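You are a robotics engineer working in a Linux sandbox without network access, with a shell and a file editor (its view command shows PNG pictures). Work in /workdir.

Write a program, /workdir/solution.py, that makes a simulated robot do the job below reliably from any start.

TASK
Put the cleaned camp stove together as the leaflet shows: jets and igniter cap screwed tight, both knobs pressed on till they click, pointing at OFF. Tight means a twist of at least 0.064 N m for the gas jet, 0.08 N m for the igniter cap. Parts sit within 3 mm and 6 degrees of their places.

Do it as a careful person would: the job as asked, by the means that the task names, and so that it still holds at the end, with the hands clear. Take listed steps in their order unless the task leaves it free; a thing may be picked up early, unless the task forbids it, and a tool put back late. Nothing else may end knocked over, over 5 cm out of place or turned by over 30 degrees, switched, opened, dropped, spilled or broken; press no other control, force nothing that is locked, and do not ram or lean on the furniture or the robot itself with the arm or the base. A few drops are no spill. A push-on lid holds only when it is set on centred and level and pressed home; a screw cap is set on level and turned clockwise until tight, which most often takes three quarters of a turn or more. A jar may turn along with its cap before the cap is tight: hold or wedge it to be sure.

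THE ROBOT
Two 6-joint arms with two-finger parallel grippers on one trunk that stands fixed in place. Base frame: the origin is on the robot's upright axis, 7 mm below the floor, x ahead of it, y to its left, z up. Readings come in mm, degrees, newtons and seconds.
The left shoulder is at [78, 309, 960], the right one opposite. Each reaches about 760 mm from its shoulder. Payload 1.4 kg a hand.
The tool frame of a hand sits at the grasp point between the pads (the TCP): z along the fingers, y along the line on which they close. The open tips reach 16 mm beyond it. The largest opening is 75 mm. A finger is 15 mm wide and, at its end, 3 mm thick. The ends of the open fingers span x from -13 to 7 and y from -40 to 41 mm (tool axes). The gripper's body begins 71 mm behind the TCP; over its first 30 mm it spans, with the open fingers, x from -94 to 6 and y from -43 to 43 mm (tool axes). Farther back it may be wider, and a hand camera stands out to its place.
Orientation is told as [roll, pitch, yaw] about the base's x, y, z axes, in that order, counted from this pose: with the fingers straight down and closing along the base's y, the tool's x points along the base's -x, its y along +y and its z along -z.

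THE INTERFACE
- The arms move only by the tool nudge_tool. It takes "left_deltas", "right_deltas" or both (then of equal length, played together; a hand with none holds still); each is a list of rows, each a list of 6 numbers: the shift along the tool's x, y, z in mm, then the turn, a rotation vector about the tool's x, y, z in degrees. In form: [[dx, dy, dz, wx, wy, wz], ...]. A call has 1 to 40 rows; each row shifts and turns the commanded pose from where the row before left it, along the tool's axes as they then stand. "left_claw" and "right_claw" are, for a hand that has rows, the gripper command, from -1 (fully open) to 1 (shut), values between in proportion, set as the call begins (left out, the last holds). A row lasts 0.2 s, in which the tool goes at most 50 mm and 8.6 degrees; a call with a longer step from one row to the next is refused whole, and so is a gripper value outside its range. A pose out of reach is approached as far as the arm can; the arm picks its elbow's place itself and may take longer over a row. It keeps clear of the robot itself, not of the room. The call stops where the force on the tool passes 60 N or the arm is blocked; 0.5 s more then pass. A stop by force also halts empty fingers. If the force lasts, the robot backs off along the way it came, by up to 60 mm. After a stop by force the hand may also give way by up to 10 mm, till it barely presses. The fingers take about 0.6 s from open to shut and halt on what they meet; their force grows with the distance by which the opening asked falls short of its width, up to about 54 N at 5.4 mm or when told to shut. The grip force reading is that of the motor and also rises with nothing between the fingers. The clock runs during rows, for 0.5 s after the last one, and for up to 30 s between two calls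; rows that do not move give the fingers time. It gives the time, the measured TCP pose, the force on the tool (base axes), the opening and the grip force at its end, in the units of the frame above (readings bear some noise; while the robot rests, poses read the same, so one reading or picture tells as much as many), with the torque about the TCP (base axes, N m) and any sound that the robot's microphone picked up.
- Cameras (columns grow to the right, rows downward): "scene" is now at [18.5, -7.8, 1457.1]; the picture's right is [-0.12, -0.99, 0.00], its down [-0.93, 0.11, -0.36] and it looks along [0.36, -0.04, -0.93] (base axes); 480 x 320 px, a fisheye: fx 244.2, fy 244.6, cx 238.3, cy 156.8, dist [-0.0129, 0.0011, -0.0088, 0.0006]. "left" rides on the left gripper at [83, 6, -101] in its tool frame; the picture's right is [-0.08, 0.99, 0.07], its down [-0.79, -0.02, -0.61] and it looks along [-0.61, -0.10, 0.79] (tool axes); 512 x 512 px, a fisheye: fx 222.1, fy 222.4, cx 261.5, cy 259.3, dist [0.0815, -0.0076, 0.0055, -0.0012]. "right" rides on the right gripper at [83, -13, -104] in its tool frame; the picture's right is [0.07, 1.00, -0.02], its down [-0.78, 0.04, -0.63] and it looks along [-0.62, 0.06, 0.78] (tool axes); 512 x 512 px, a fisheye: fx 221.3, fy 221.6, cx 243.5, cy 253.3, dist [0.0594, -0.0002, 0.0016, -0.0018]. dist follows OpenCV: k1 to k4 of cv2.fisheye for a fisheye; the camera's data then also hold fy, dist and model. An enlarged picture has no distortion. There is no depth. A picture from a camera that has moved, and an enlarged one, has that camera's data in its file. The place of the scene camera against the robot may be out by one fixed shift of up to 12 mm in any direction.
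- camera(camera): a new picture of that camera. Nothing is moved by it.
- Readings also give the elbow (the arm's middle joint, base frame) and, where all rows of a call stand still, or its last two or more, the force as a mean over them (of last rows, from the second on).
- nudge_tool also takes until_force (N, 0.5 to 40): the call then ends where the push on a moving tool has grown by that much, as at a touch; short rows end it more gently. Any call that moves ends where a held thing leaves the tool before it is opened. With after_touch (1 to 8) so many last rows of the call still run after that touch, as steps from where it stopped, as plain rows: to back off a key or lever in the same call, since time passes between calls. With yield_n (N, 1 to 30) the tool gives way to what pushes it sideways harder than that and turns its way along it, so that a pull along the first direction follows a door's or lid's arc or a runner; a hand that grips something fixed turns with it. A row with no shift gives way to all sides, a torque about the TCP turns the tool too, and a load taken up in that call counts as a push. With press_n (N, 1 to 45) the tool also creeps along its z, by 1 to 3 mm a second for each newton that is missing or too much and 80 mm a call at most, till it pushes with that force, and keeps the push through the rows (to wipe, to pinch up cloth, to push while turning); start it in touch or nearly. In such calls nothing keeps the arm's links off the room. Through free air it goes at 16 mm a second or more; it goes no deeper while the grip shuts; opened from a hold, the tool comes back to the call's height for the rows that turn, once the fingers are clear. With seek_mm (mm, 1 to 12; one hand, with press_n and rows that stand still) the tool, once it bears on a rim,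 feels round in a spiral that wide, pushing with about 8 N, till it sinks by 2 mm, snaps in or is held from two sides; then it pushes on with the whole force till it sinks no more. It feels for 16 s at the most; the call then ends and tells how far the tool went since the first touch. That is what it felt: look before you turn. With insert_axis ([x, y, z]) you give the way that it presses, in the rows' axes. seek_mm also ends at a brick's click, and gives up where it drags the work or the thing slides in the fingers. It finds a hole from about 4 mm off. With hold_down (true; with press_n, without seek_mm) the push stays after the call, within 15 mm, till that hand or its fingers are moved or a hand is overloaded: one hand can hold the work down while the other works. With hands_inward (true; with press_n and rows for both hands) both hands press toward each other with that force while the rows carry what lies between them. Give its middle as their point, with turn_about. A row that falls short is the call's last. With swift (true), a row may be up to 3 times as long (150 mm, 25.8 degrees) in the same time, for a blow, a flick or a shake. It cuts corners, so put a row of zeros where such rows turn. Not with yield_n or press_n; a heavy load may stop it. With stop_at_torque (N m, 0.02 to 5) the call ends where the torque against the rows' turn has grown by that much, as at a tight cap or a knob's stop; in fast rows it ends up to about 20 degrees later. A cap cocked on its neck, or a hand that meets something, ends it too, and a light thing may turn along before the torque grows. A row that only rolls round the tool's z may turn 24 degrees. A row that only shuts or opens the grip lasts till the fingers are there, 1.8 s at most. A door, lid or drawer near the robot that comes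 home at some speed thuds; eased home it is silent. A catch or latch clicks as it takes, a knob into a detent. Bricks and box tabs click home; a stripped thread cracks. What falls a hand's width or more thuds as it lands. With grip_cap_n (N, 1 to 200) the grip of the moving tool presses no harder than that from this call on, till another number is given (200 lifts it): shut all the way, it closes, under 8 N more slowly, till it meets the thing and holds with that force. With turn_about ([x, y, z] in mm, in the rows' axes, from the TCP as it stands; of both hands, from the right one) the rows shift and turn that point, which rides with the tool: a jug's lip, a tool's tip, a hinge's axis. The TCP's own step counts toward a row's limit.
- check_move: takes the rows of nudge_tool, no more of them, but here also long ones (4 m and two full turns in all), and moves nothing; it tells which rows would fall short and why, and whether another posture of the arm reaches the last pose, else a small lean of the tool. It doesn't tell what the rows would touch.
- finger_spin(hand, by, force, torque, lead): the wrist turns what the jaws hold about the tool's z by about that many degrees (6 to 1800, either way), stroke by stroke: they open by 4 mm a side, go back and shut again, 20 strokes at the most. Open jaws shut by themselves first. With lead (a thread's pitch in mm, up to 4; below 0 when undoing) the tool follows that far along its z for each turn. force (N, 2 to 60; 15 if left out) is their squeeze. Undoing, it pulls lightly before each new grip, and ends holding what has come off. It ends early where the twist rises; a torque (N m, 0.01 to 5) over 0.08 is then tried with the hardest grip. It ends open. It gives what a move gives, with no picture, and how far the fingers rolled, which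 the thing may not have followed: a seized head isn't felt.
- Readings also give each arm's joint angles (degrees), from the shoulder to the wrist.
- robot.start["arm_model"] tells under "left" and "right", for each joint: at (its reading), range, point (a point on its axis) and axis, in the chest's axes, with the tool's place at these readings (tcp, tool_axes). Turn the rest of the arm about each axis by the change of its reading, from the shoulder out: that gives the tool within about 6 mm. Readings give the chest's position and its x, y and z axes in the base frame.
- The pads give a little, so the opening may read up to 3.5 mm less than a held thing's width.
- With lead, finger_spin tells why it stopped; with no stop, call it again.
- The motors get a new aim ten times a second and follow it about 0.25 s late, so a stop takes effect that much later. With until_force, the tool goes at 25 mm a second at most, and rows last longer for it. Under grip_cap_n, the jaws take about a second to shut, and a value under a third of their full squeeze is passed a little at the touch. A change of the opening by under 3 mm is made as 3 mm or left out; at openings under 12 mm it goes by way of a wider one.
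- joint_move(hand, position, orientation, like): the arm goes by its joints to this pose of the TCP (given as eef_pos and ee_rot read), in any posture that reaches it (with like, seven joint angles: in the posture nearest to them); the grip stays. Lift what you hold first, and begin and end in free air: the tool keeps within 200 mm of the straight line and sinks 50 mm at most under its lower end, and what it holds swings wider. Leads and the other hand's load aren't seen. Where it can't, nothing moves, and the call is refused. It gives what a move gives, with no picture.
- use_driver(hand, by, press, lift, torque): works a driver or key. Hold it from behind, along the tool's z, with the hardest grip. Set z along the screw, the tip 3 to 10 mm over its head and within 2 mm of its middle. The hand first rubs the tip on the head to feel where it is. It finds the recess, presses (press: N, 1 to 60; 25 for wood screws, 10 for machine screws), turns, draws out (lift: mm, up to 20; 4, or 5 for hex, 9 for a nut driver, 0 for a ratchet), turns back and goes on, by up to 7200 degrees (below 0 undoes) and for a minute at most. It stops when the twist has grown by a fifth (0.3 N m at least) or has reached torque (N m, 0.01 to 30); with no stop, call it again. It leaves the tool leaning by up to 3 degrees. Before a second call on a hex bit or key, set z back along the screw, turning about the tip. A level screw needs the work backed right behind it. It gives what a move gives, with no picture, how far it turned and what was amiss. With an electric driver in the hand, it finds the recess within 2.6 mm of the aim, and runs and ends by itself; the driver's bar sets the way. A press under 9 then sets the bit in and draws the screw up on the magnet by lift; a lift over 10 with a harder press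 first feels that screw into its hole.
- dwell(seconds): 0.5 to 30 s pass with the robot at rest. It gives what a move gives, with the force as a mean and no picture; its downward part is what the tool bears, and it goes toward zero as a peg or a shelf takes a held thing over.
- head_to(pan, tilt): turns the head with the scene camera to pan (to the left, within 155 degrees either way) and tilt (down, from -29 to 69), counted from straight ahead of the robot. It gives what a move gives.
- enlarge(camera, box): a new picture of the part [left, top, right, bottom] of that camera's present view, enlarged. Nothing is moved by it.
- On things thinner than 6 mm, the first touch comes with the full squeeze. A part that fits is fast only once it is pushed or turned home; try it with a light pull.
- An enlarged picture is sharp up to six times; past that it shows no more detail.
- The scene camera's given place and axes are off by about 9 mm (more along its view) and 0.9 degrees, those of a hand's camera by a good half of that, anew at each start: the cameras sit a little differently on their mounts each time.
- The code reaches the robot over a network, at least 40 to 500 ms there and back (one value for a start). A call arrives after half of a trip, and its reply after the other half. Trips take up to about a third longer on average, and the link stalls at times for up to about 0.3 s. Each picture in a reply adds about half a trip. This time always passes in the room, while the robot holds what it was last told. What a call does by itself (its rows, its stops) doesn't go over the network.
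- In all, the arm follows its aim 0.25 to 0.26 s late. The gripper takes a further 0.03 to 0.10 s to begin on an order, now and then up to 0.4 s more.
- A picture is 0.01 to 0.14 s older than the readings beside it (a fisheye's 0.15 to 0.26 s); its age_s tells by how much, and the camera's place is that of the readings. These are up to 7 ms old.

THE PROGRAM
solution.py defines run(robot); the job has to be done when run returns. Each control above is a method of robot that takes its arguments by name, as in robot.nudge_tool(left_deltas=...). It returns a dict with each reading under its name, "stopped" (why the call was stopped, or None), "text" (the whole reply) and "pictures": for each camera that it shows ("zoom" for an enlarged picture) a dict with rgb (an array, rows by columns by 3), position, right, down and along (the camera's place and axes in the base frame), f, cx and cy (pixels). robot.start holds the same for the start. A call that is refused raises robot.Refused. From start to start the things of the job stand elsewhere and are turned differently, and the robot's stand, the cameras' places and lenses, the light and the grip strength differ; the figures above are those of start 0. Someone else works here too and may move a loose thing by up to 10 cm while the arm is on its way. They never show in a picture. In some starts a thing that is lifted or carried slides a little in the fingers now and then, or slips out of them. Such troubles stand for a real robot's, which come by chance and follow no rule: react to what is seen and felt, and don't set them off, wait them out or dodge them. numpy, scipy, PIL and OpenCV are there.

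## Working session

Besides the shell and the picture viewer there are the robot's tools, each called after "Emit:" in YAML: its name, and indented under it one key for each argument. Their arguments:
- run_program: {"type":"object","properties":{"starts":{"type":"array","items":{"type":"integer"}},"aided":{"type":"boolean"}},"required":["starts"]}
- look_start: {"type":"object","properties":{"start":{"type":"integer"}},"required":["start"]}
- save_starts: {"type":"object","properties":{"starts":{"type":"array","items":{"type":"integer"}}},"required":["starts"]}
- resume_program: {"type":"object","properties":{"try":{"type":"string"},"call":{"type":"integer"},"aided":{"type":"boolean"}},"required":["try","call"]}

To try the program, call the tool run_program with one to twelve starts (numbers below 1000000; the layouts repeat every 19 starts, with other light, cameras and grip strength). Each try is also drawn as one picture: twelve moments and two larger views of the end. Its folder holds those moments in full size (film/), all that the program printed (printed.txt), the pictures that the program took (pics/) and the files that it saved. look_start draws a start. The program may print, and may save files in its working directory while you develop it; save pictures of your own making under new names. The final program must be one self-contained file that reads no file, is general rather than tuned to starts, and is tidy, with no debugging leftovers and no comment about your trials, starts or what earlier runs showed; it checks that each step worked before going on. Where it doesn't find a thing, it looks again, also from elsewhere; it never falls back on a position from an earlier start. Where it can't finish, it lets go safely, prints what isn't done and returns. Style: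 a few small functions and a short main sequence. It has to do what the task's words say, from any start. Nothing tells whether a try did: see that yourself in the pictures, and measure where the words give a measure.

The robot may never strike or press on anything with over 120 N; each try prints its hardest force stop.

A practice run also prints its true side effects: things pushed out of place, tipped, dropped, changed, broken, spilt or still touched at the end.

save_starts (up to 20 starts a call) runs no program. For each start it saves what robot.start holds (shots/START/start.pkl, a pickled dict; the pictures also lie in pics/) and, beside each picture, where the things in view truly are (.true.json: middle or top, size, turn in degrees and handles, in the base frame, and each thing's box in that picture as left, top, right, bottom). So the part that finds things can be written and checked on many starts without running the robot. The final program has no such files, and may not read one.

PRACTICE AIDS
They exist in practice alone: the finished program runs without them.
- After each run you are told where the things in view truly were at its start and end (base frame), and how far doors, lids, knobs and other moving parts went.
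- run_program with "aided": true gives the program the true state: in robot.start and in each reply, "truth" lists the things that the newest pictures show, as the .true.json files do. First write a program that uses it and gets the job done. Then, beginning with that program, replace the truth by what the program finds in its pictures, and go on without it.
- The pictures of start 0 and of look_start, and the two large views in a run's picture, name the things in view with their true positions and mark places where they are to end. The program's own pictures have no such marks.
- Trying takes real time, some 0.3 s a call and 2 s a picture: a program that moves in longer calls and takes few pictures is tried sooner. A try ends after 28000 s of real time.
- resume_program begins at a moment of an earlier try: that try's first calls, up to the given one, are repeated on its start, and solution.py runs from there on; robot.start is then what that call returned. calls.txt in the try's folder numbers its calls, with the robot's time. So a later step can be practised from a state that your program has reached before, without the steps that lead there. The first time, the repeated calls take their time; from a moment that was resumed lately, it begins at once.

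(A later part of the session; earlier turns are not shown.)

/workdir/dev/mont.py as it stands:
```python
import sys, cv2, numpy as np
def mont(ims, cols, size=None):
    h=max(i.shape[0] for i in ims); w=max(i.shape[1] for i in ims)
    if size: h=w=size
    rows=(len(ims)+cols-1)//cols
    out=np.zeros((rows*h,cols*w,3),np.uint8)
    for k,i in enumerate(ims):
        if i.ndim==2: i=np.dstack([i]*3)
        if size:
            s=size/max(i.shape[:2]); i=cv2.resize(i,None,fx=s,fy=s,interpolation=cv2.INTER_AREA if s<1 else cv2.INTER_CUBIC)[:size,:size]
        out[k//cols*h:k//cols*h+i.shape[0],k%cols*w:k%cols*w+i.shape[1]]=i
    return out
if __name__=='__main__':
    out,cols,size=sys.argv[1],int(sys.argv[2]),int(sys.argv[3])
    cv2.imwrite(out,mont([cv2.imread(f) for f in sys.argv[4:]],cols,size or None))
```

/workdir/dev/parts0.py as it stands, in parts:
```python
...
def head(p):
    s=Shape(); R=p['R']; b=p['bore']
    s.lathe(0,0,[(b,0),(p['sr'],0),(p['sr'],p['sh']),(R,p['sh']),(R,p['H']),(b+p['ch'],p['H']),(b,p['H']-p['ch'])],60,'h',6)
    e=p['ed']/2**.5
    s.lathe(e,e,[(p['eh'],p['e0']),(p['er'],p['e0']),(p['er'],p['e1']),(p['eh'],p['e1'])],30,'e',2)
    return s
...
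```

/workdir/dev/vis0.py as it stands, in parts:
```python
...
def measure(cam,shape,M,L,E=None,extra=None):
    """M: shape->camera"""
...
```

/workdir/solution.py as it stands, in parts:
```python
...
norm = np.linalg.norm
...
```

View /workdir/runs/052_start306/film.png

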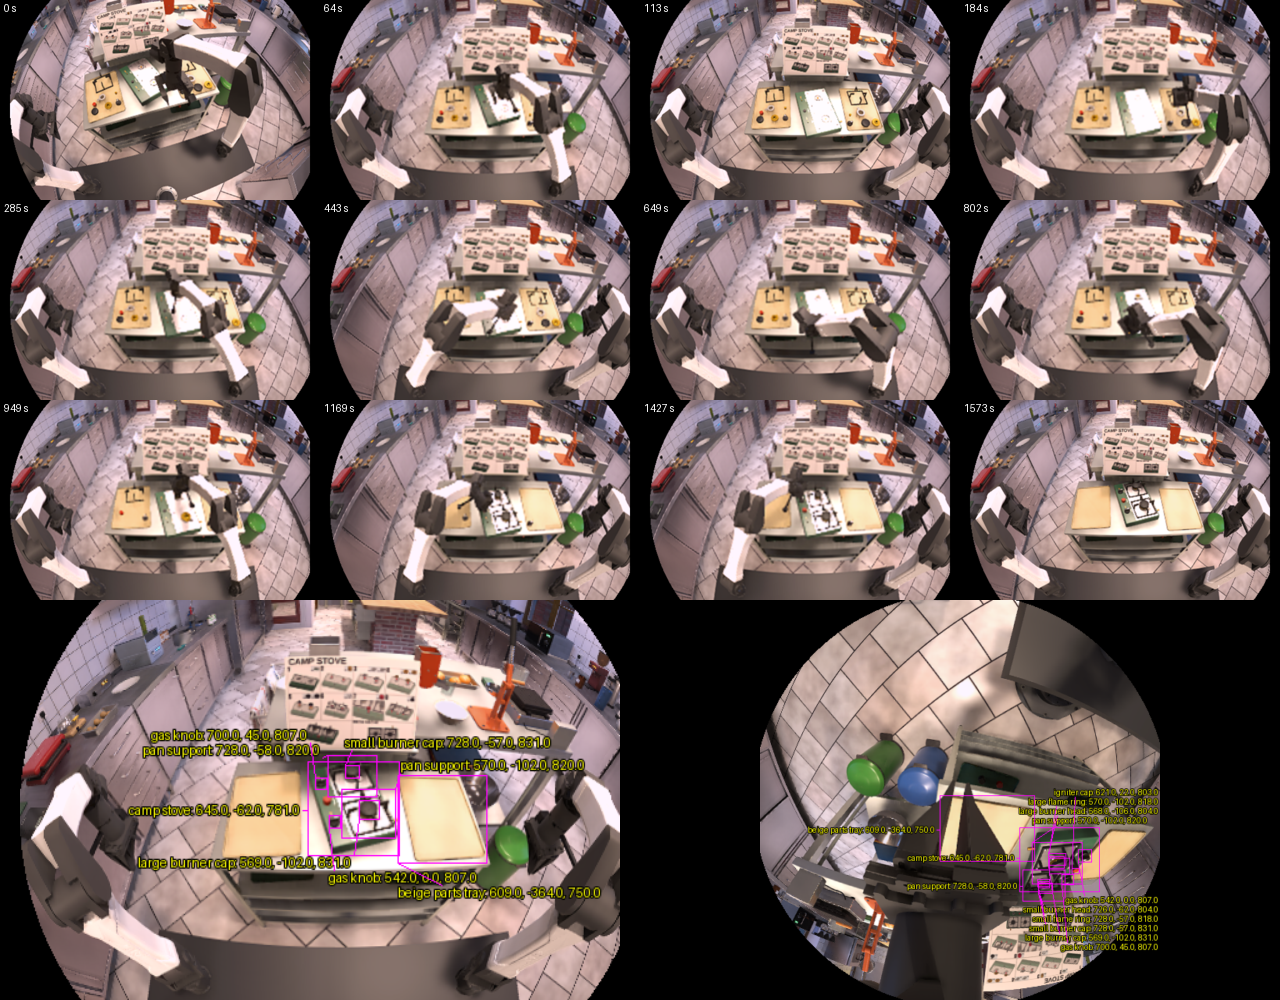

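Emit:
run_program:
  starts: [316,317,318,319,320,321,322,1900,1902,1904,1909,1915]

```text
start 316: the program ran to its end; ended at 1054 s after 681 calls; force stops 0; side effects: none; picture: runs/053_start316/film.png
truly, at the start (base frame, mm): camp stove middle [553.0, 100.0, 798.0], turned -84.0 degrees; small burner head middle [465.0, 400.0, 775.0], turned -143.0 degrees; small flame ring middle [388.0, 445.0, 776.0], turned 164.0 degrees; small burner cap middle [410.0, 376.0, 773.0], turned 176.0 degrees; pan support middle [616.0, 413.0, 792.0], turned 12.0 degrees; large burner head middle [553.0, -223.0, 775.0], turned -45.0 degrees; large flame ring middle [473.0, -282.0, 776.0], turned 25.0 degrees; large burner cap middle [471.0, -188.0, 773.0], turned 93.0 degrees; pan support middle [675.0, -155.0, 792.0], turned -87.0 degrees; gas jet middle [474.0, 344.0, 773.0], turned 15.0 degrees; gas knob middle [418.0, 314.0, 778.0], turned -110.0 degrees; gas jet middle [527.0, -111.0, 773.0], turned -89.0 degrees; gas knob middle [465.0, -112.0, 778.0], turned 110.0 degrees; igniter cap middle [489.0, 470.0, 775.0], turned 31.0 degrees; beige parts tray middle [523.0, 411.0, 767.0], turned -84.0 degrees; beige parts tray middle [586.0, -205.0, 767.0], turned -84.0 degrees
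truly, at the end (base frame, mm): camp stove middle [550.0, 100.0, 798.0], turned -84.0 degrees; small burner head middle [564.0, 179.0, 820.0], turned -84.0 degrees; small flame ring middle [560.0, 182.0, 835.0], turned 133.0 degrees; small burner cap middle [559.0, 182.0, 848.0], turned 156.0 degrees; pan support middle [561.0, 184.0, 837.0], turned 6.0 degrees; large burner head middle [580.0, 18.0, 820.0], turned -84.0 degrees; large flame ring middle [577.0, 21.0, 835.0], turned 45.0 degrees; large burner cap middle [577.0, 21.0, 848.0], turned 103.0 degrees; pan support middle [576.0, 19.0, 837.0], turned -84.0 degrees; gas knob middle [455.0, 172.0, 823.0], turned -85.0 degrees; gas knob middle [471.0, 9.0, 823.0], turned -84.0 degrees; igniter cap middle [463.0, 91.0, 820.0], turned 21.0 degrees; beige parts tray middle [523.0, 411.0, 767.0], turned -84.0 degrees

start 317: the program ran to its end; ended at 1024 s after 684 calls; force stops 0; side effects: none; picture: runs/053_start317/film.png
truly, at the start (base frame, mm): camp stove middle [514.0, 83.0, 793.0], turned -88.0 degrees; small burner head middle [518.0, 365.0, 770.0], turned 127.0 degrees; small flame ring middle [427.0, 362.0, 771.0], turned 50.0 degrees; small burner cap middle [447.0, 462.0, 767.0], turned 64.0 degrees; pan support middle [643.0, 362.0, 787.0], turned 100.0 degrees; large burner head middle [552.0, -202.0, 770.0], turned -175.0 degrees; large flame ring middle [457.0, -213.0, 771.0], turned -27.0 degrees; large burner cap middle [472.0, -317.0, 767.0], turned -57.0 degrees; pan support middle [678.0, -221.0, 787.0], turned 86.0 degrees; gas knob middle [440.0, 302.0, 773.0], turned -19.0 degrees; gas jet middle [542.0, -119.0, 768.0], turned -91.0 degrees; gas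 knob middle [471.0, -125.0, 773.0], turned -10.0 degrees; igniter cap middle [498.0, 494.0, 770.0], turned -125.0 degrees; beige parts tray middle [550.0, 393.0, 762.0], turned -89.0 degrees; beige parts tray middle [594.0, -226.0, 762.0], turned -89.0 degrees
truly, at the end (base frame, mm): camp stove middle [514.0, 83.0, 793.0], turned -88.0 degrees; small burner head middle [533.0, 162.0, 815.0], turned -87.0 degrees; small flame ring middle [530.0, 165.0, 830.0], turned 26.0 degrees; small burner cap middle [530.0, 164.0, 842.0], turned 22.0 degrees; pan support middle [529.0, 165.0, 832.0], turned 92.0 degrees; large burner head middle [539.0, -1.0, 815.0], turned -87.0 degrees; large flame ring middle [536.0, 2.0, 830.0], turned 45.0 degrees; large burner cap middle [536.0, 2.0, 842.0], turned 34.0 degrees; pan support middle [535.0, 1.0, 832.0], turned 92.0 degrees; gas knob middle [424.0, 162.0, 818.0], turned -88.0 degrees; gas knob middle [430.0, -2.0, 818.0], turned -88.0 degrees; igniter cap middle [427.0, 80.0, 815.0], turned 153.0 degrees; beige parts tray middle [550.0, 393.0, 762.0], turned -89.0 degrees

start 318: the program ran to its end; ended at 1008 s after 628 calls; force stops 0; side effects: none; picture: runs/053_start318/film.png
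truly, at the start (base frame, mm): camp stove middle [518.0, -88.0, 791.0], turned -89.0 degrees; small burner head middle [497.0, 210.0, 768.0], turned 66.0 degrees; small flame ring middle [403.0, 300.0, 769.0], turned -156.0 degrees; small burner cap middle [431.0, 211.0, 766.0], turned -134.0 degrees; pan support middle [626.0, 220.0, 785.0], turned 167.0 degrees; large burner head middle [505.0, -412.0, 768.0], turned -163.0 degrees; large flame ring middle [440.0, -382.0, 769.0], turned -81.0 degrees; large burner cap middle [421.0, -455.0, 766.0], turned 143.0 degrees; pan support middle [633.0, -360.0, 785.0], turned -13.0 degrees; gas jet middle [503.0, 127.0, 766.0], turned -62.0 degrees; gas knob middle [407.0, 147.0, 771.0], turned -31.0 degrees; gas jet middle [515.0, -307.0, 766.0], turned -128.0 degrees; gas knob middle [408.0, -325.0, 771.0], turned -37.0 degrees; igniter cap middle [498.0, 272.0, 768.0], turned -54.0 degrees; beige parts tray middle [545.0, -398.0, 760.0], turned -90.0 degrees; beige parts tray middle [546.0, 222.0, 760.0], turned -90.0 degrees
truly, at the end (base frame, mm): camp stove middle [518.0, -88.0, 791.0], turned -89.0 degrees; small burner head middle [538.0, -10.0, 813.0], turned -88.0 degrees; small flame ring middle [535.0, -6.0, 828.0], turned 167.0 degrees; small burner cap middle [535.0, -6.0, 841.0], turned -143.0 degrees; pan support middle [535.0, -5.0, 830.0], turned -179.0 degrees; large burner head middle [540.0, -172.0, 813.0], turned -88.0 degrees; large flame ring middle [537.0, -169.0, 828.0], turned -70.0 degrees; large burner cap middle [538.0, -169.0, 841.0], turned 175.0 degrees; pan support middle [538.0, -170.0, 830.0], turned 1.0 degrees; gas knob middle [429.0, -7.0, 816.0], turned -90.0 degrees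; gas knob middle [432.0, -171.0, 816.0], turned -89.0 degrees; igniter cap middle [430.0, -89.0, 813.0], turned -63.0 degrees; beige parts tray middle [545.0, -398.0, 760.0], turned -90.0 degrees; beige parts tray middle [546.0, 222.0, 760.0], turned -90.0 degrees

start 319: the program ran to its end; ended at 1911 s after 985 calls; force stops 0; side effects: none; picture: runs/053_start319/film.png
truly, at the start (base frame, mm): camp stove middle [613.0, -76.0, 781.0], turned -177.0 degrees; small burner head middle [548.0, 233.0, 758.0], turned 50.0 degrees; small flame ring middle [462.0, 311.0, 759.0], turned 96.0 degrees; small burner cap middle [488.0, 199.0, 756.0], turned 91.0 degrees; pan support middle [688.0, 232.0, 775.0], turned -161.0 degrees; large burner head middle [526.0, -345.0, 758.0], turned -129.0 degrees; large flame ring middle [431.0, -343.0, 759.0], turned -172.0 degrees; large burner cap middle [460.0, -415.0, 756.0], turned -52.0 degrees; pan support middle [650.0, -343.0, 775.0], turned -108.0 degrees; gas jet middle [589.0, 117.0, 756.0], turned 7.0 degrees; gas knob middle [492.0, 130.0, 761.0], turned 49.0 degrees; gas jet middle [512.0, -288.0, 756.0], turned 105.0 degrees; gas knob middle [432.0, -275.0, 761.0], turned -113.0 degrees; igniter cap middle [581.0, 289.0, 758.0], turned -100.0 degrees; beige parts tray middle [574.0, -358.0, 750.0], turned -93.0 degrees
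truly, at the end (base frame, mm): camp stove middle [584.0, -81.0, 781.0], turned 175.0 degrees; small burner head middle [660.0, -111.0, 803.0], turned 174.0 degrees; small flame ring middle [664.0, -107.0, 818.0], turned 57.0 degrees; small burner cap middle [665.0, -106.0, 831.0], turned 21.0 degrees; pan support middle [501.0, -93.0, 820.0], turned 175.0 degrees; large burner head middle [497.0, -96.0, 803.0], turned 175.0 degrees; large flame ring middle [500.0, -93.0, 818.0], turned -138.0 degrees; large burner cap middle [499.0, -94.0, 831.0], turned -14.0 degrees; pan support middle [663.0, -106.0, 820.0], turned -95.0 degrees; gas knob middle [673.0, -1.0, 807.0], turned 174.0 degrees; gas knob middle [509.0, 13.0, 807.0], turned 175.0 degrees; igniter cap middle [591.0, 6.0, 803.0], turned -132.0 degrees; beige parts tray middle [574.0, -358.0, 750.0], turned -93.0 degrees

start 320: the program ran to its end; ended at 1176 s after 693 calls; force stops 0; side effects: none; picture: runs/053_start320/film.png
truly, at the start (base frame, mm): camp stove middle [552.0, 35.0, 795.0], turned -86.0 degrees; small burner head middle [497.0, 351.0, 773.0], turned -16.0 degrees; small flame ring middle [397.0, 403.0, 773.0], turned -179.0 degrees; small burner cap middle [430.0, 327.0, 770.0], turned -163.0 degrees; pan support middle [629.0, 310.0, 789.0], turned -101.0 degrees; large burner head middle [528.0, -290.0, 773.0], turned 101.0 degrees; large flame ring middle [465.0, -371.0, 773.0], turned -96.0 degrees; large burner cap middle [453.0, -286.0, 770.0], turned -163.0 degrees; pan support middle [643.0, -234.0, 789.0], turned 20.0 degrees; gas knob middle [423.0, 265.0, 776.0], turned 96.0 degrees; gas jet middle [517.0, -174.0, 770.0], turned -35.0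 degrees; gas knob middle [465.0, -204.0, 776.0], turned -142.0 degrees; igniter cap middle [477.0, 426.0, 772.0], turned -4.0 degrees; beige parts tray middle [540.0, 345.0, 764.0], turned -86.0 degrees; beige parts tray middle [584.0, -273.0, 764.0], turned -86.0 degrees
truly, at the end (base frame, mm): camp stove middle [551.0, 35.0, 795.0], turned -86.0 degrees; small burner head middle [568.0, 115.0, 818.0], turned -86.0 degrees; small flame ring middle [563.0, 118.0, 832.0], turned 153.0 degrees; small burner cap middle [563.0, 118.0, 845.0], turned -173.0 degrees; pan support middle [564.0, 119.0, 834.0], turned -86.0 degrees; large burner head middle [578.0, -48.0, 818.0], turned -86.0 degrees; large flame ring middle [576.0, -45.0, 832.0], turned -25.0 degrees; large burner cap middle [576.0, -45.0, 845.0], turned -142.0 degrees; pan support middle [575.0, -46.0, 834.0], turned 4.0 degrees; gas knob middle [458.0, 111.0, 821.0], turned -86.0 degrees; gas knob middle [470.0, -53.0, 821.0], turned -85.0 degrees; igniter cap middle [464.0, 29.0, 817.0], turned -5.0 degrees; beige parts tray middle [540.0, 345.0, 764.0], turned -86.0 degrees; beige parts tray middle [584.0, -273.0, 764.0], turned -86.0 degrees

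start 321: the program ran to its end; ended at 1534 s after 732 calls; force stops 0; side effects: none; picture: runs/053_start321/film.png
truly, at the start (base frame, mm): camp stove middle [579.0, 29.0, 791.0], turned -93.0 degrees; small burner head middle [546.0, 335.0, 769.0], turned -11.0 degrees; small flame ring middle [477.0, 323.0, 769.0], turned -175.0 degrees; small burner cap middle [475.0, 420.0, 766.0], turned -26.0 degrees; pan support middle [673.0, 307.0, 785.0], turned 173.0 degrees; large burner head middle [518.0, -271.0, 769.0], turned 132.0 degrees; large flame ring middle [445.0, -340.0, 769.0], turned 108.0 degrees; large burner cap middle [423.0, -266.0, 766.0], turned 89.0 degrees; pan support middle [646.0, -261.0, 785.0], turned -22.0 degrees; gas jet middle [571.0, 234.0, 766.0], turned -15.0 degrees; gas knob middle [465.0, 270.0, 772.0], turned 50.0 degrees; gas jet middle [524.0, -160.0, 766.0], turned -150.0 degrees; gas knob middle [451.0, -169.0, 772.0], turned -160.0 degrees; igniter cap middle [569.0, 432.0, 768.0], turned 169.0 degrees; beige parts tray middle [604.0, 338.0, 760.0], turned -95.0 degrees; beige parts tray middle [560.0, -276.0, 760.0], turned -93.0 degrees
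truly, at the end (base frame, mm): camp stove middle [578.0, 29.0, 791.0], turned -93.0 degrees; small burner head middle [605.0, 105.0, 814.0], turned -92.0 degrees; small flame ring middle [602.0, 109.0, 828.0], turned 126.0 degrees; small burner cap middle [603.0, 108.0, 841.0], turned -54.0 degrees; pan support middle [602.0, 110.0, 830.0], turned 177.0 degrees; large burner head middle [594.0, -57.0, 814.0], turned -93.0 degrees; large flame ring middle [591.0, -54.0, 828.0], turned 147.0 degrees; large burner cap middle [591.0, -55.0, 841.0], turned 108.0 degrees; pan support middle [592.0, -54.0, 830.0], turned -4.0 degrees; gas knob middle [496.0, 116.0, 817.0], turned -94.0 degrees; gas knob middle [486.0, -48.0, 817.0], turned -93.0 degrees; igniter cap middle [491.0, 34.0, 813.0], turned 171.0 degrees; beige parts tray middle [560.0, -276.0, 760.0], turned -93.0 degrees; beige parts tray middle [604.0, 338.0, 760.0], turned -95.0 degrees

start 322: the program ran to its end; ended at 1271 s after 770 calls; force stops 0; side effects: none; picture: runs/053_start322/film.png
truly, at the start (base frame, mm): camp stove middle [555.0, -57.0, 784.0], turned -88.0 degrees; small burner head middle [491.0, 249.0, 762.0], turned 93.0 degrees; small flame ring middle [436.0, 317.0, 762.0], turned 84.0 degrees; small burner cap middle [442.0, 214.0, 759.0], turned -132.0 degrees; pan support middle [639.0, 222.0, 778.0], turned -73.0 degrees; large burner head middle [518.0, -372.0, 762.0], turned -7.0 degrees; large flame ring middle [431.0, -350.0, 762.0], turned 52.0 degrees; large burner cap middle [465.0, -436.0, 759.0], turned -171.0 degrees; pan support middle [662.0, -363.0, 778.0], turned 76.0 degrees; gas jet middle [517.0, 157.0, 759.0], turned 10.0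 degrees; gas knob middle [409.0, 170.0, 765.0], turned 111.0 degrees; gas knob middle [445.0, -271.0, 765.0], turned -53.0 degrees; igniter cap middle [495.0, 348.0, 761.0], turned 24.0 degrees; beige parts tray middle [553.0, 252.0, 753.0], turned -88.0 degrees; beige parts tray middle [574.0, -367.0, 753.0], turned -88.0 degrees
truly, at the end (base frame, mm): camp stove middle [553.0, -57.0, 784.0], turned -89.0 degrees; small burner head middle [574.0, 21.0, 807.0], turned -90.0 degrees; small flame ring middle [569.0, 24.0, 821.0], turned 51.0 degrees; small burner cap middle [569.0, 24.0, 834.0], turned 167.0 degrees; pan support middle [569.0, 25.0, 823.0], turned -89.0 degrees; large burner head middle [576.0, -142.0, 807.0], turned -88.0 degrees; large flame ring middle [573.0, -139.0, 821.0], turned 53.0 degrees; large burner cap middle [573.0, -140.0, 834.0], turned -151.0 degrees; pan support middle [574.0, -139.0, 823.0], turned 92.0 degrees; gas knob middle [464.0, 23.0, 810.0], turned -89.0 degrees; gas knob middle [467.0, -141.0, 810.0], turned -88.0 degrees; igniter cap middle [466.0, -59.0, 806.0], turned -56.0 degrees; beige parts tray middle [573.0, -367.0, 753.0], turned -88.0 degrees; beige parts tray middle [553.0, 252.0, 753.0], turned -88.0 degrees

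start 1900: the program ran to its end; ended at 1270 s after 771 calls; force stops 0; side effects: none; picture: runs/053_start1900/film.png
truly, at the start (base frame, mm): camp stove middle [572.0, -49.0, 795.0], turned 13.0 degrees; small burner head middle [567.0, 199.0, 772.0], turned -14.0 degrees; small flame ring middle [473.0, 224.0, 773.0], turned 39.0 degrees; small burner cap middle [457.0, 306.0, 770.0], turned 98.0 degrees; pan support middle [689.0, 214.0, 789.0], turned 104.0 degrees; large burner head middle [528.0, -342.0, 772.0], turned 40.0 degrees; large flame ring middle [444.0, -347.0, 773.0], turned -77.0 degrees; large burner cap middle [418.0, -458.0, 770.0], turned 165.0 degrees; pan support middle [657.0, -346.0, 789.0], turned -174.0 degrees; gas jet middle [535.0, 154.0, 770.0], turned -117.0 degrees; gas knob middle [458.0, 129.0, 775.0], turned -42.0 degrees; gas knob middle [419.0, -276.0, 775.0], turned 147.0 degrees; igniter cap middle [532.0, 295.0, 772.0], turned -23.0 degrees; beige parts tray middle [560.0, -370.0, 764.0], turned -92.0 degrees; beige parts tray middle [594.0, 232.0, 764.0], turned -85.0 degrees
truly, at the end (base frame, mm): camp stove middle [573.0, -47.0, 795.0], turned 16.0 degrees; small burner head middle [490.0, -48.0, 817.0], turned 16.0 degrees; small flame ring middle [488.0, -53.0, 832.0], turned -29.0 degrees; small burner cap middle [487.0, -52.0, 845.0], turned 79.0 degrees; pan support middle [488.0, -53.0, 834.0], turned 16.0 degrees; large burner head middle [647.0, -2.0, 817.0], turned 17.0 degrees; large flame ring middle [645.0, -6.0, 832.0], turned -18.0 degrees; large burner cap middle [644.0, -7.0, 845.0], turned 153.0 degrees; pan support middle [645.0, -5.0, 834.0], turned -164.0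 degrees; gas knob middle [519.0, -154.0, 820.0], turned 16.0 degrees; gas knob middle [676.0, -108.0, 820.0], turned 16.0 degrees; igniter cap middle [597.0, -131.0, 817.0], turned -28.0 degrees; beige parts tray middle [560.0, -370.0, 764.0], turned -92.0 degrees; beige parts tray middle [594.0, 232.0, 764.0], turned -85.0 degrees

start 1902: the program ran to its end; ended at 1598 s after 961 calls; force stops 0; side effects: none; picture: runs/053_start1902/film.png
truly, at the start (base frame, mm): camp stove middle [641.0, -65.0, 781.0], turned -162.0 degrees; small burner head middle [584.0, 240.0, 759.0], turned 65.0 degrees; small flame ring middle [514.0, 200.0, 759.0], turned -112.0 degrees; small burner cap middle [504.0, 296.0, 756.0], turned -90.0 degrees; pan support middle [717.0, 229.0, 775.0], turned 98.0 degrees; large burner head middle [558.0, -351.0, 759.0], turned -29.0 degrees; large flame ring middle [479.0, -447.0, 759.0], turned 29.0 degrees; large burner cap middle [480.0, -373.0, 756.0], turned -5.0 degrees; pan support middle [696.0, -362.0, 775.0], turned -85.0 degrees; gas jet middle [595.0, 141.0, 756.0], turned -27.0 degrees; gas knob middle [518.0, 134.0, 762.0], turned -89.0 degrees; gas jet middle [542.0, -277.0, 756.0], turned -20.0 degrees; gas knob middle [479.0, -265.0, 762.0], turned -165.0 degrees; igniter cap middle [552.0, 295.0, 758.0], turned -57.0 degrees; beige parts tray middle [609.0, -364.0, 750.0], turned -88.0 degrees
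truly, at the end (base frame, mm): camp stove middle [640.0, -60.0, 781.0], turned -164.0 degrees; small burner head middle [721.0, -61.0, 804.0], turned -165.0 degrees; small flame ring middle [723.0, -56.0, 818.0], turned 150.0 degrees; small burner cap middle [724.0, -56.0, 831.0], turned -179.0 degrees; pan support middle [565.0, -100.0, 820.0], turned 16.0 degrees; large burner head middle [564.0, -105.0, 804.0], turned -165.0 degrees; large flame ring middle [565.0, -101.0, 818.0], turned 103.0 degrees; large burner cap middle [564.0, -101.0, 831.0], turned 29.0 degrees; pan support middle [723.0, -56.0, 820.0], turned -74.0 degrees; gas knob middle [695.0, 46.0, 807.0], turned -164.0 degrees; gas knob middle [537.0, 1.0, 807.0], turned -163.0 degrees; igniter cap middle [616.0, 24.0, 803.0], turned -75.0 degrees; beige parts tray middle [609.0, -364.0, 750.0], turned -88.0 degrees

start 1904: the program ran to its end; ended at 1488 s after 852 calls; force stops 0; side effects: none; picture: runs/053_start1904/film.png
truly, at the start (base frame, mm): camp stove middle [538.0, 92.0, 789.0], turned 1.0 degrees; small burner head middle [464.0, 335.0, 767.0], turned 14.0 degrees; small flame ring middle [369.0, 429.0, 767.0], turned -147.0 degrees; small burner cap middle [402.0, 323.0, 764.0], turned 111.0 degrees; pan support middle [610.0, 326.0, 783.0], turned -84.0 degrees; large burner head middle [503.0, -223.0, 767.0], turned 14.0 degrees; large flame ring middle [421.0, -315.0, 767.0], turned -117.0 degrees; large burner cap middle [386.0, -238.0, 764.0], turned 162.0 degrees; pan support middle [608.0, -243.0, 783.0], turned -9.0 degrees; gas jet middle [461.0, 257.0, 764.0], turned 114.0 degrees; gas knob middle [369.0, 282.0, 770.0], turned -91.0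 degrees; gas jet middle [462.0, -152.0, 764.0], turned -42.0 degrees; gas knob middle [409.0, -184.0, 770.0], turned -26.0 degrees; igniter cap middle [485.0, 429.0, 766.0], turned 13.0 degrees; beige parts tray middle [512.0, 362.0, 758.0], turned -87.0 degrees; beige parts tray middle [530.0, -247.0, 758.0], turned -86.0 degrees
truly, at the end (base frame, mm): camp stove middle [520.0, 92.0, 789.0], turned 3.0 degrees; small burner head middle [441.0, 110.0, 812.0], turned 3.0 degrees; small flame ring middle [436.0, 106.0, 826.0], turned -128.0 degrees; small burner cap middle [437.0, 107.0, 839.0], turned 102.0 degrees; pan support middle [600.0, 114.0, 828.0], turned -87.0 degrees; large burner head middle [604.0, 118.0, 812.0], turned 3.0 degrees; large flame ring middle [602.0, 115.0, 826.0], turned -16.0 degrees; large burner cap middle [602.0, 115.0, 839.0], turned -161.0 degrees; pan support middle [438.0, 106.0, 828.0], turned 3.0 degrees; gas knob middle [607.0, 9.0, 815.0], turned 4.0 degrees; gas knob middle [443.0, 0.0, 815.0], turned 2.0 degrees; igniter cap middle [525.0, 5.0, 811.0], turned 14.0 degrees; beige parts tray middle [512.0, 362.0, 758.0], turned -87.0 degrees; beige parts tray middle [530.0, -247.0, 758.0], turned -86.0 degrees

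start 1909: the program ran to its end; ended at 1283 s after 745 calls; force stops 0; side effects: none; picture: runs/053_start1909/film.png
truly, at the start (base frame, mm): camp stove middle [537.0, 55.0, 789.0], turned 179.0 degrees; small burner head middle [493.0, 328.0, 766.0], turned 19.0 degrees; small flame ring middle [431.0, 342.0, 767.0], turned 164.0 degrees; small burner cap middle [403.0, 422.0, 763.0], turned -68.0 degrees; pan support middle [628.0, 325.0, 783.0], turned 89.0 degrees; large burner head middle [467.0, -224.0, 766.0], turned 89.0 degrees; large flame ring middle [392.0, -266.0, 767.0], turned -159.0 degrees; large burner cap middle [396.0, -186.0, 763.0], turned 6.0 degrees; pan support middle [613.0, -244.0, 783.0], turned 58.0 degrees; gas jet middle [514.0, 271.0, 764.0], turned 7.0 degrees; gas knob middle [399.0, 276.0, 769.0], turned -123.0 degrees; gas jet middle [480.0, -153.0, 764.0], turned 116.0 degrees; gas knob middle [409.0, -119.0, 769.0], turned 106.0 degrees; igniter cap middle [513.0, 423.0, 766.0], turned -70.0 degrees; beige parts tray middle [529.0, -238.0, 758.0], turned -101.0 degrees; beige parts tray middle [540.0, 362.0, 758.0], turned -91.0 degrees
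truly, at the end (base frame, mm): camp stove middle [522.0, 54.0, 789.0], turned 175.0 degrees; small burner head middle [598.0, 25.0, 811.0], turned 174.0 degrees; small flame ring middle [602.0, 28.0, 826.0], turned 177.0 degrees; small burner cap middle [602.0, 29.0, 838.0], turned -92.0 degrees; pan support middle [601.0, 28.0, 828.0], turned 85.0 degrees; large burner head middle [435.0, 39.0, 811.0], turned 175.0 degrees; large flame ring middle [439.0, 42.0, 826.0], turned -121.0 degrees; large burner cap middle [439.0, 43.0, 838.0], turned 53.0 degrees; pan support middle [439.0, 41.0, 828.0], turned 175.0 degrees; gas knob middle [610.0, 135.0, 814.0], turned 175.0 degrees; gas knob middle [447.0, 148.0, 814.0], turned 175.0 degrees; igniter cap middle [529.0, 141.0, 811.0], turned -133.0 degrees; beige parts tray middle [540.0, 362.0, 758.0], turned -91.0 degrees; beige parts tray middle [529.0, -238.0, 758.0], turned -101.0 degrees
truly, parts that move: mash mill crank turns from 0 (shut) to 360 (open) degrees: -0 at the start, -0 to -0 on the way, -0 at the end

start 1915: the program ran to its end; ended at 1659 s after 1067 calls; force stops 0; side effects: none; picture: runs/053_start1915/film.png
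truly, at the start (base frame, mm): camp stove middle [613.0, -76.0, 781.0], turned -177.0 degrees; small burner head middle [548.0, 233.0, 758.0], turned 50.0 degrees; small flame ring middle [462.0, 311.0, 759.0], turned 96.0 degrees; small burner cap middle [488.0, 199.0, 756.0], turned 91.0 degrees; pan support middle [688.0, 232.0, 775.0], turned -161.0 degrees; large burner head middle [526.0, -345.0, 758.0], turned -129.0 degrees; large flame ring middle [431.0, -343.0, 759.0], turned -172.0 degrees; large burner cap middle [460.0, -415.0, 756.0], turned -52.0 degrees; pan support middle [650.0, -343.0, 775.0], turned -108.0 degrees; gas knob middle [492.0, 130.0, 761.0], turned 49.0 degrees; gas jet middle [512.0, -288.0, 756.0], turned 105.0 degrees; gas knob middle [432.0, -275.0, 761.0], turned -113.0 degrees; igniter cap middle [581.0, 289.0, 758.0], turned -100.0 degrees
truly, at the end (base frame, mm): camp stove middle [615.0, -83.0, 781.0], turned 169.0 degrees; small burner head middle [687.0, -120.0, 803.0], turned 168.0 degrees; small flame ring middle [691.0, -117.0, 818.0], turned -48.0 degrees; small burner cap middle [691.0, -117.0, 831.0], turned 40.0 degrees; pan support middle [531.0, -84.0, 820.0], turned 169.0 degrees; large burner head middle [527.0, -87.0, 803.0], turned 169.0 degrees; large flame ring middle [530.0, -85.0, 818.0], turned -140.0 degrees; large burner cap middle [530.0, -84.0, 831.0], turned -17.0 degrees; pan support middle [691.0, -118.0, 820.0], turned -101.0 degrees; gas knob middle [713.0, -14.0, 807.0], turned 169.0 degrees; gas knob middle [552.0, 19.0, 807.0], turned 168.0 degrees; igniter cap middle [632.0, 3.0, 803.0], turned -142.0 degrees; beige parts tray middle [574.0, -358.0, 750.0], turned -93.0 degrees
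```

```bash
cd /workdir && cat > dev/measure.py <<'E'
import numpy as np
# start; stove0 x y yaw; stove x y z yaw; then: s.head(xyz yaw) s.ring s.cap support(xyz yaw) l.head(xyz yaw) l.ring l.cap support(xyz yaw) knob knob (xyz yaw) igniter
D='''304 572 -49 13|568 -44 795 16|485 -44 817 17|483 -49 832|482 -48 845|483 -49 834 16|643 0 817 16|641 -4 832|640 -4 845|641 -5 834 -164|513 -151 820 14|670 -106 820 15|591 -128 817
305 488 -130 -97|488 -130 795 -97|519 -55 818 -97|516 -51 832|517 -51 845|516 -50 834 -7|500 -217 818 -97|497 -214 832|497 -214 845|497 -214 834 84|411 -39 821 -96|392 -201 821 -96|401 -120 817
306 641 -65 -162|645 -62 781 -164|726 -62 804 -164|728 -57 818|728 -57 831|570 -102 820 16|568 -106 804 -163|570 -102 818|569 -102 831|728 -58 820 -74|700 45 807 -165|542 0 807 -165|621 22 803
307 581 -14 -93|581 -14 786 -93|607 63 809 -93|604 67 823|605 66 836|604 68 825 -3|597 -99 809 -93|594 -96 823|594 -95 836|594 -96 825 87|498 73 812 -94|489 -91 812 -92|494 -9 809
308 538 92 1|515 92 789 3|436 109 812 3|431 105 826|430 105 839|595 115 828 -87|598 118 812 3|595 115 826|594 115 839|432 105 828 3|602 9 815 4|438 0 815 3|520 4 811
309 510 -77 -92|509 -76 785 -92|534 1 808 -92|530 5 822|529 6 835|530 5 824 178|528 -163 808 -91|524 -159 822|523 -159 835|525 -159 824 88|425 9 811 -93|419 -155 811 -92|422 -73 808
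310 556 -116 -96|555 -116 788 -96|584 -41 811 -97|582 -37 825|582 -38 838|581 -37 827 -96|567 -202 811 -96|564 -200 825|564 -199 838|564 -199 827 -96|476 -25 814 -96|459 -189 814 -95|468 -107 810
311 546 122 -85|545 122 781 -85|560 201 803 -85|555 204 818|555 204 831|556 206 820 -85|574 40 803 -85|570 42 818|570 42 831|570 41 820 95|450 196 807 -85|465 33 807 -85|458 114 803
312 547 1 -85|547 1 786 -85|562 80 808 -85|558 85 823|559 84 836|559 85 825 -85|576 -82 808 -84|573 -78 823|573 -78 836|572 -79 825 95|453 76 812 -86|467 -88 812 -85|460 -6 808
313 537 55 179|534 55 789 179|611 30 811 179|615 34 826|615 35 838|615 35 828 88|448 35 811 178|451 37 826|452 38 838|450 38 828 89|618 140 814 178|454 144 814 178|536 142 811
314 624 -59 1|623 -57 793 3|543 -39 816 3|539 -43 830|539 -43 843|540 -43 832 -87|706 -32 816 3|703 -35 830|703 -36 843|703 -35 832 3|546 -148 819 4|709 -141 819 1|627 -145 815
315 513 18 -85|513 18 781 -85|528 97 804 -84|524 100 818|524 100 831|524 100 820 95|542 -65 804 -84|540 -63 818|540 -63 831|538 -63 820 95|419 92 807 -85|433 -72 807 -87|426 10 803
316 553 100 -84|550 100 798 -84|564 179 820 -84|560 182 835|559 182 848|561 184 837 6|580 18 820 -84|577 21 835|577 21 848|576 19 837 -84|455 172 823 -85|471 9 823 -84|463 91 820
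317 514 83 -88|514 83 793 -88|533 162 815 -87|530 165 830|530 164 842|529 165 832 92|539 -1 815 -87|536 2 830|536 2 842|535 1 832 92|424 162 818 -88|430 -2 818 -88|427 80 815
318 518 -88 -89|518 -88 791 -89|538 -10 813 -88|535 -6 828|535 -6 841|535 -5 830 -179|540 -172 813 -88|537 -169 828|538 -169 841|538 -170 830 1|429 -7 816 -90|432 -171 816 -89|430 -89 813
319 613 -76 -177|584 -81 781 175|660 -111 803 174|664 -107 818|665 -106 831|501 -93 820 175|497 -96 803 175|500 -93 818|499 -94 831|663 -106 820 -95|673 -1 807 174|509 13 807 175|591 6 803
320 552 35 -86|551 35 795 -86|568 115 818 -86|563 118 832|563 118 845|564 119 834 -86|578 -48 818 -86|576 -45 832|576 -45 845|575 -46 834 4|458 111 821 -86|470 -53 821 -85|464 29 817
321 579 29 -93|578 29 791 -93|605 105 814 -92|602 109 828|603 108 841|602 110 830 177|594 -57 814 -93|591 -54 828|591 -55 841|592 -54 830 -4|496 116 817 -94|486 -48 817 -93|491 34 813
322 555 -57 -88|553 -57 784 -89|574 21 807 -90|569 24 821|569 24 834|569 25 823 -89|576 -142 807 -88|573 -139 821|573 -140 834|574 -139 823 92|464 23 810 -89|467 -141 810 -88|466 -59 806
1900 572 -49 13|573 -47 795 16|490 -48 817 16|488 -53 832|487 -52 845|488 -53 834 16|647 -2 817 17|645 -6 832|644 -7 845|645 -5 834 -164|519 -154 820 16|676 -108 820 16|597 -131 817
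1902 641 -65 -162|640 -60 781 -164|721 -61 804 -165|723 -56 818|724 -56 831|565 -100 820 16|564 -105 804 -165|565 -101 818|564 -101 831|723 -56 820 -74|695 46 807 -164|537 1 807 -163|616 24 803
1904 538 92 1|520 92 789 3|441 110 812 3|436 106 826|437 107 839|600 114 828 -87|604 118 812 3|602 115 826|602 115 839|438 106 828 3|607 9 815 4|443 0 815 2|525 5 811
1909 537 55 179|522 54 789 175|598 25 811 174|602 28 826|602 29 838|601 28 828 85|435 39 811 175|439 42 826|439 43 838|439 41 828 175|610 135 814 175|447 148 814 175|529 141 811
1915 613 -76 -177|615 -83 781 169|687 -120 803 168|691 -117 818|691 -117 831|531 -84 820 169|527 -87 803 169|530 -85 818|530 -84 831|691 -118 820 -101|713 -14 807 169|552 19 807 168|632 3 803'''
w=lambda a,p=360:(a+p/2)%p-p/2
K=dict(head=(3.5,21.8,22.5),ring=(0,18.3,37),cap=(0,18.3,49.8),sup=(0,18.3,39),knob=(0,-87.7,25.7),ign=(0,-87.7,22.2))
for l in D.split('\n'):
    f=[np.array(x.split(),float) for x in l.split('|')]; S=f[1]; a=np.radians(S[3]); R=np.array([[np.cos(a),np.sin(a),0],[-np.sin(a),np.cos(a),0],[0,0,1]]); d=[];t=[]
    for k,p in zip('head ring cap sup head ring cap sup knob knob ign'.split(),f[2:]):
        q=R@(p[:3]-S[:3])-K[k]; q[0]=w(q[0],82); d.append((round(float(np.linalg.norm(q)),1),k))
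        if len(p)>3: t.append(abs(w(p[3]-S[3],90 if k=='sup' else 360)))
    print(int(f[0][0]),'worst',max(d),'turn',max(t),'stove moved',round(np.linalg.norm(S[:2]-f[0][1:3])),w(S[3]-f[0][3]))
E
python3 dev/measure.py; for d in runs/053_*; do echo "$d printed:$(wc -c < $d/printed.txt) halts: $(grep joint_move $d/calls.txt | awk '$1>2{printf "%s ",$1}') surveys: $(grep head_to $d/calls.txt | awk '{printf "%s ",$1}')"; done; cmp solution.py runs/053_start316/solution.py && echo same
```

```text
304 worst (2.4, 'cap') turn 2.0 stove moved 6 3.0
305 worst (1.1, 'knob') turn 1.0 stove moved 0 0.0
306 worst (2.2, 'cap') turn 1.0 stove moved 5 -2.0
307 worst (2.1, 'head') turn 1.0 stove moved 0 0.0
308 worst (2.4, 'cap') turn 1.0 stove moved 23 2.0
309 worst (1.5, 'cap') turn 1.0 stove moved 1 0.0
310 worst (1.7, 'cap') turn 1.0 stove moved 1 0.0
311 worst (1.7, 'ring') turn 0.0 stove moved 1 0.0
312 worst (1.3, 'ring') turn 1.0 stove moved 0 0.0
313 worst (2.2, 'head') turn 1.0 stove moved 3 0.0
314 worst (1.8, 'head') turn 2.0 stove moved 2 2.0
315 worst (1.9, 'ring') turn 2.0 stove moved 0 0.0
316 worst (1.6, 'sup') turn 1.0 stove moved 3 0.0
317 worst (1.9, 'cap') turn 1.0 stove moved 0 0.0
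318 worst (1.8, 'head') turn 1.0 stove moved 0 0.0
319 worst (2.6, 'cap') turn 1.0 stove moved 29 -8.0
320 worst (1.2, 'ring') turn 1.0 stove moved 1 0.0
321 worst (3.1, 'cap') turn 1.0 stove moved 1 0.0
322 worst (1.6, 'ring') turn 1.0 stove moved 2 -1.0
1900 worst (2.8, 'cap') turn 1.0 stove moved 2 3.0
1902 worst (2.4, 'cap') turn 1.0 stove moved 5 -2.0
1904 worst (1.2, 'ring') turn 1.0 stove moved 18 2.0
1909 worst (1.9, 'sup') turn 1.0 stove moved 15 -4.0
1915 worst (1.7, 'sup') turn 1.0 stove moved 7 -14.0
runs/053_start1900 printed:0 halts:  surveys: 5 58 734 763 
runs/053_start1902 printed:0 halts: 400 662  surveys: 4 61 404 666 916 953 
runs/053_start1904 printed:0 halts:  surveys: 5 60 844 
runs/053_start1909 printed:0 halts:  surveys: 5 56 737 
runs/053_start1915 printed:0 halts: 598  surveys: 5 62 130 199 602 1010 1059 
runs/053_start316 printed:0 halts:  surveys: 5 50 673 
runs/053_start317 printed:0 halts: 307 363  surveys: 5 311 367 676 
runs/053_start318 printed:0 halts:  surveys: 5 620 
runs/053_start319 printed:0 halts:  surveys: 5 64 133 930 977 
runs/053_start320 printed:0 halts:  surveys: 4 685 
runs/053_start321 printed:0 halts:  surveys: 4 724 
runs/053_start322 printed:0 halts:  surveys: 5 474 762 
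same
```

```bash
cd /workdir && cat > dev/measure2.py <<'E'
exec(open('/workdir/dev/measure.py').read().split("for l in D")[0])
rng=np.random.default_rng(0); N=200000
for l in D.split('\n'):
    f=[np.array(x.split(),float) for x in l.split('|')]; S=f[1]
    c=S[0]+1j*S[1]+rng.uniform(-.5,.5,N)+1j*rng.uniform(-.5,.5,N); r=np.exp(1j*np.radians(S[3]+rng.uniform(-.5,.5,N)))
    def place(k,p):
        q=(p[0]+1j*p[1]-c[0])/r[0]; return c+r*(82*round(q.real/82)+K[k][0]+1j*K[k][1])
    names='head ring cap sup head ring cap sup knob knob ign'.split(); ok=np.ones(N,bool)
    for k,p in list(zip(names,f[2:]))[-3:]:
        e=place(k,p)-(p[0]+1j*p[1]); ok&=(abs(e.real)<.65)&(abs(e.imag)<.65)
    out=[]
    for k,p in list(zip(names,f[2:]))[:-3]:
        d=abs(place(k,p)-(p[0]+1j*p[1]+rng.uniform(-.5,.5,N)+1j*rng.uniform(-.5,.5,N)))[ok]
        out.append((round(d.mean(),1),round(d.max(),1),round((d>3).mean(),3),k))
    print(int(f[0][0]),ok.sum(),*max(out))
E
python3 dev/measure2.py
cat > dev/around.py <<'E'
import sys,glob,subprocess
fs=[]
for a in sys.argv[1:]:
    run,call=a.split('@'); run='/workdir/runs/'+run
    calls=[int(l.split()[0]) for l in open(run+'/calls.txt') if 'enlarge' in l]
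    zs=sorted(glob.glob(run+'/pics/*zoom.png'),key=lambda f:int(f.split('/')[-1].split('_')[0]))
    i=max(j for j,c in enumerate(calls) if c<int(call)); fs.append(zs[i])
    print(a,zs[i].split('/')[-1],' '.join(l.split()[3][:3] for l in open(run+'/calls.txt') if int(call)-16<int(l.split()[0])<=int(call)))
subprocess.run(['python3','/workdir/dev/mont.py','/tmp/m.png','5','320']+fs)
E
python3 dev/around.py 052_start304@417 052_start305@593 052_start306@395 052_start306@575 052_start306@883 052_start307@321 052_start313@367 053_start317@311 053_start317@367 053_start322@474 053_start1902@404 053_start1902@666 053_start1915@602
```

```text
304 11699 2.0 2.9 0.0 cap
305 12558 1.1 2.0 0.0 cap
306 63556 2.2 3.5 0.038 cap
307 53559 2.1 3.2 0.002 cap
308 58409 2.3 3.7 0.057 cap
309 29949 1.8 3.2 0.001 cap
310 29501 1.8 3.2 0.001 cap
311 34173 1.8 2.8 0.0 ring
312 27281 1.4 2.3 0.0 head
313 22538 1.7 2.8 0.0 sup
314 8841 1.9 2.7 0.0 head
315 27297 1.6 2.7 0.0 ring
316 18322 1.6 2.6 0.0 cap
317 29813 1.8 2.8 0.0 cap
318 43720 1.6 2.7 0.0 head
319 27342 2.1 3.2 0.001 cap
320 31077 1.3 2.4 0.0 head
321 20699 2.4 3.5 0.054 cap
322 46801 1.6 2.7 0.0 ring
1900 40113 2.6 3.9 0.185 cap
1902 13153 2.3 3.3 0.043 cap
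1904 53552 1.4 2.6 0.0 sup
1909 12637 1.5 2.5 0.0 sup
1915 12357 1.5 2.7 0.0 cap
052_start304@417 459_zoom.png nud cam enl nud nud cam enl nud nud nud enl enl nud nud nud hea
052_start305@593 640_zoom.png enl nud nud cam enl nud cam enl nud nud cam enl nud nud nud hea
052_start306@395 433_zoom.png nud nud nud nud nud nud cam enl nud nud enl enl nud nud nud hea
052_start306@575 618_zoom.png nud nud enl nud enl nud enl nud nud enl nud joi nud nud nud hea
052_start306@883 936_zoom.png nud enl nud enl nud enl nud enl nud enl nud enl nud nud nud hea
052_start307@321 358_zoom.png nud nud nud nud nud cam enl nud nud nud enl enl nud nud nud hea
052_start313@367 407_zoom.png nud nud nud nud nud cam enl nud nud nud enl enl nud nud nud hea
053_start317@311 344_zoom.png nud enl enl nud nud enl nud nud enl nud nud joi nud nud nud hea
053_start317@367 403_zoom.png nud nud enl enl nud nud enl nud nud enl nud joi nud nud nud hea
053_start322@474 517_zoom.png enl nud cam enl nud nud cam enl nud nud nud enl nud nud nud hea
053_start1902@404 440_zoom.png cam enl nud nud enl enl nud nud enl nud nud joi nud nud nud hea
053_start1902@666 711_zoom.png cam enl nud nud nud enl nud nud enl nud nud joi nud nud nud hea
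053_start1915@602 643_zoom.png nud nud nud nud enl enl nud nud enl nud nud joi nud nud nud hea
```

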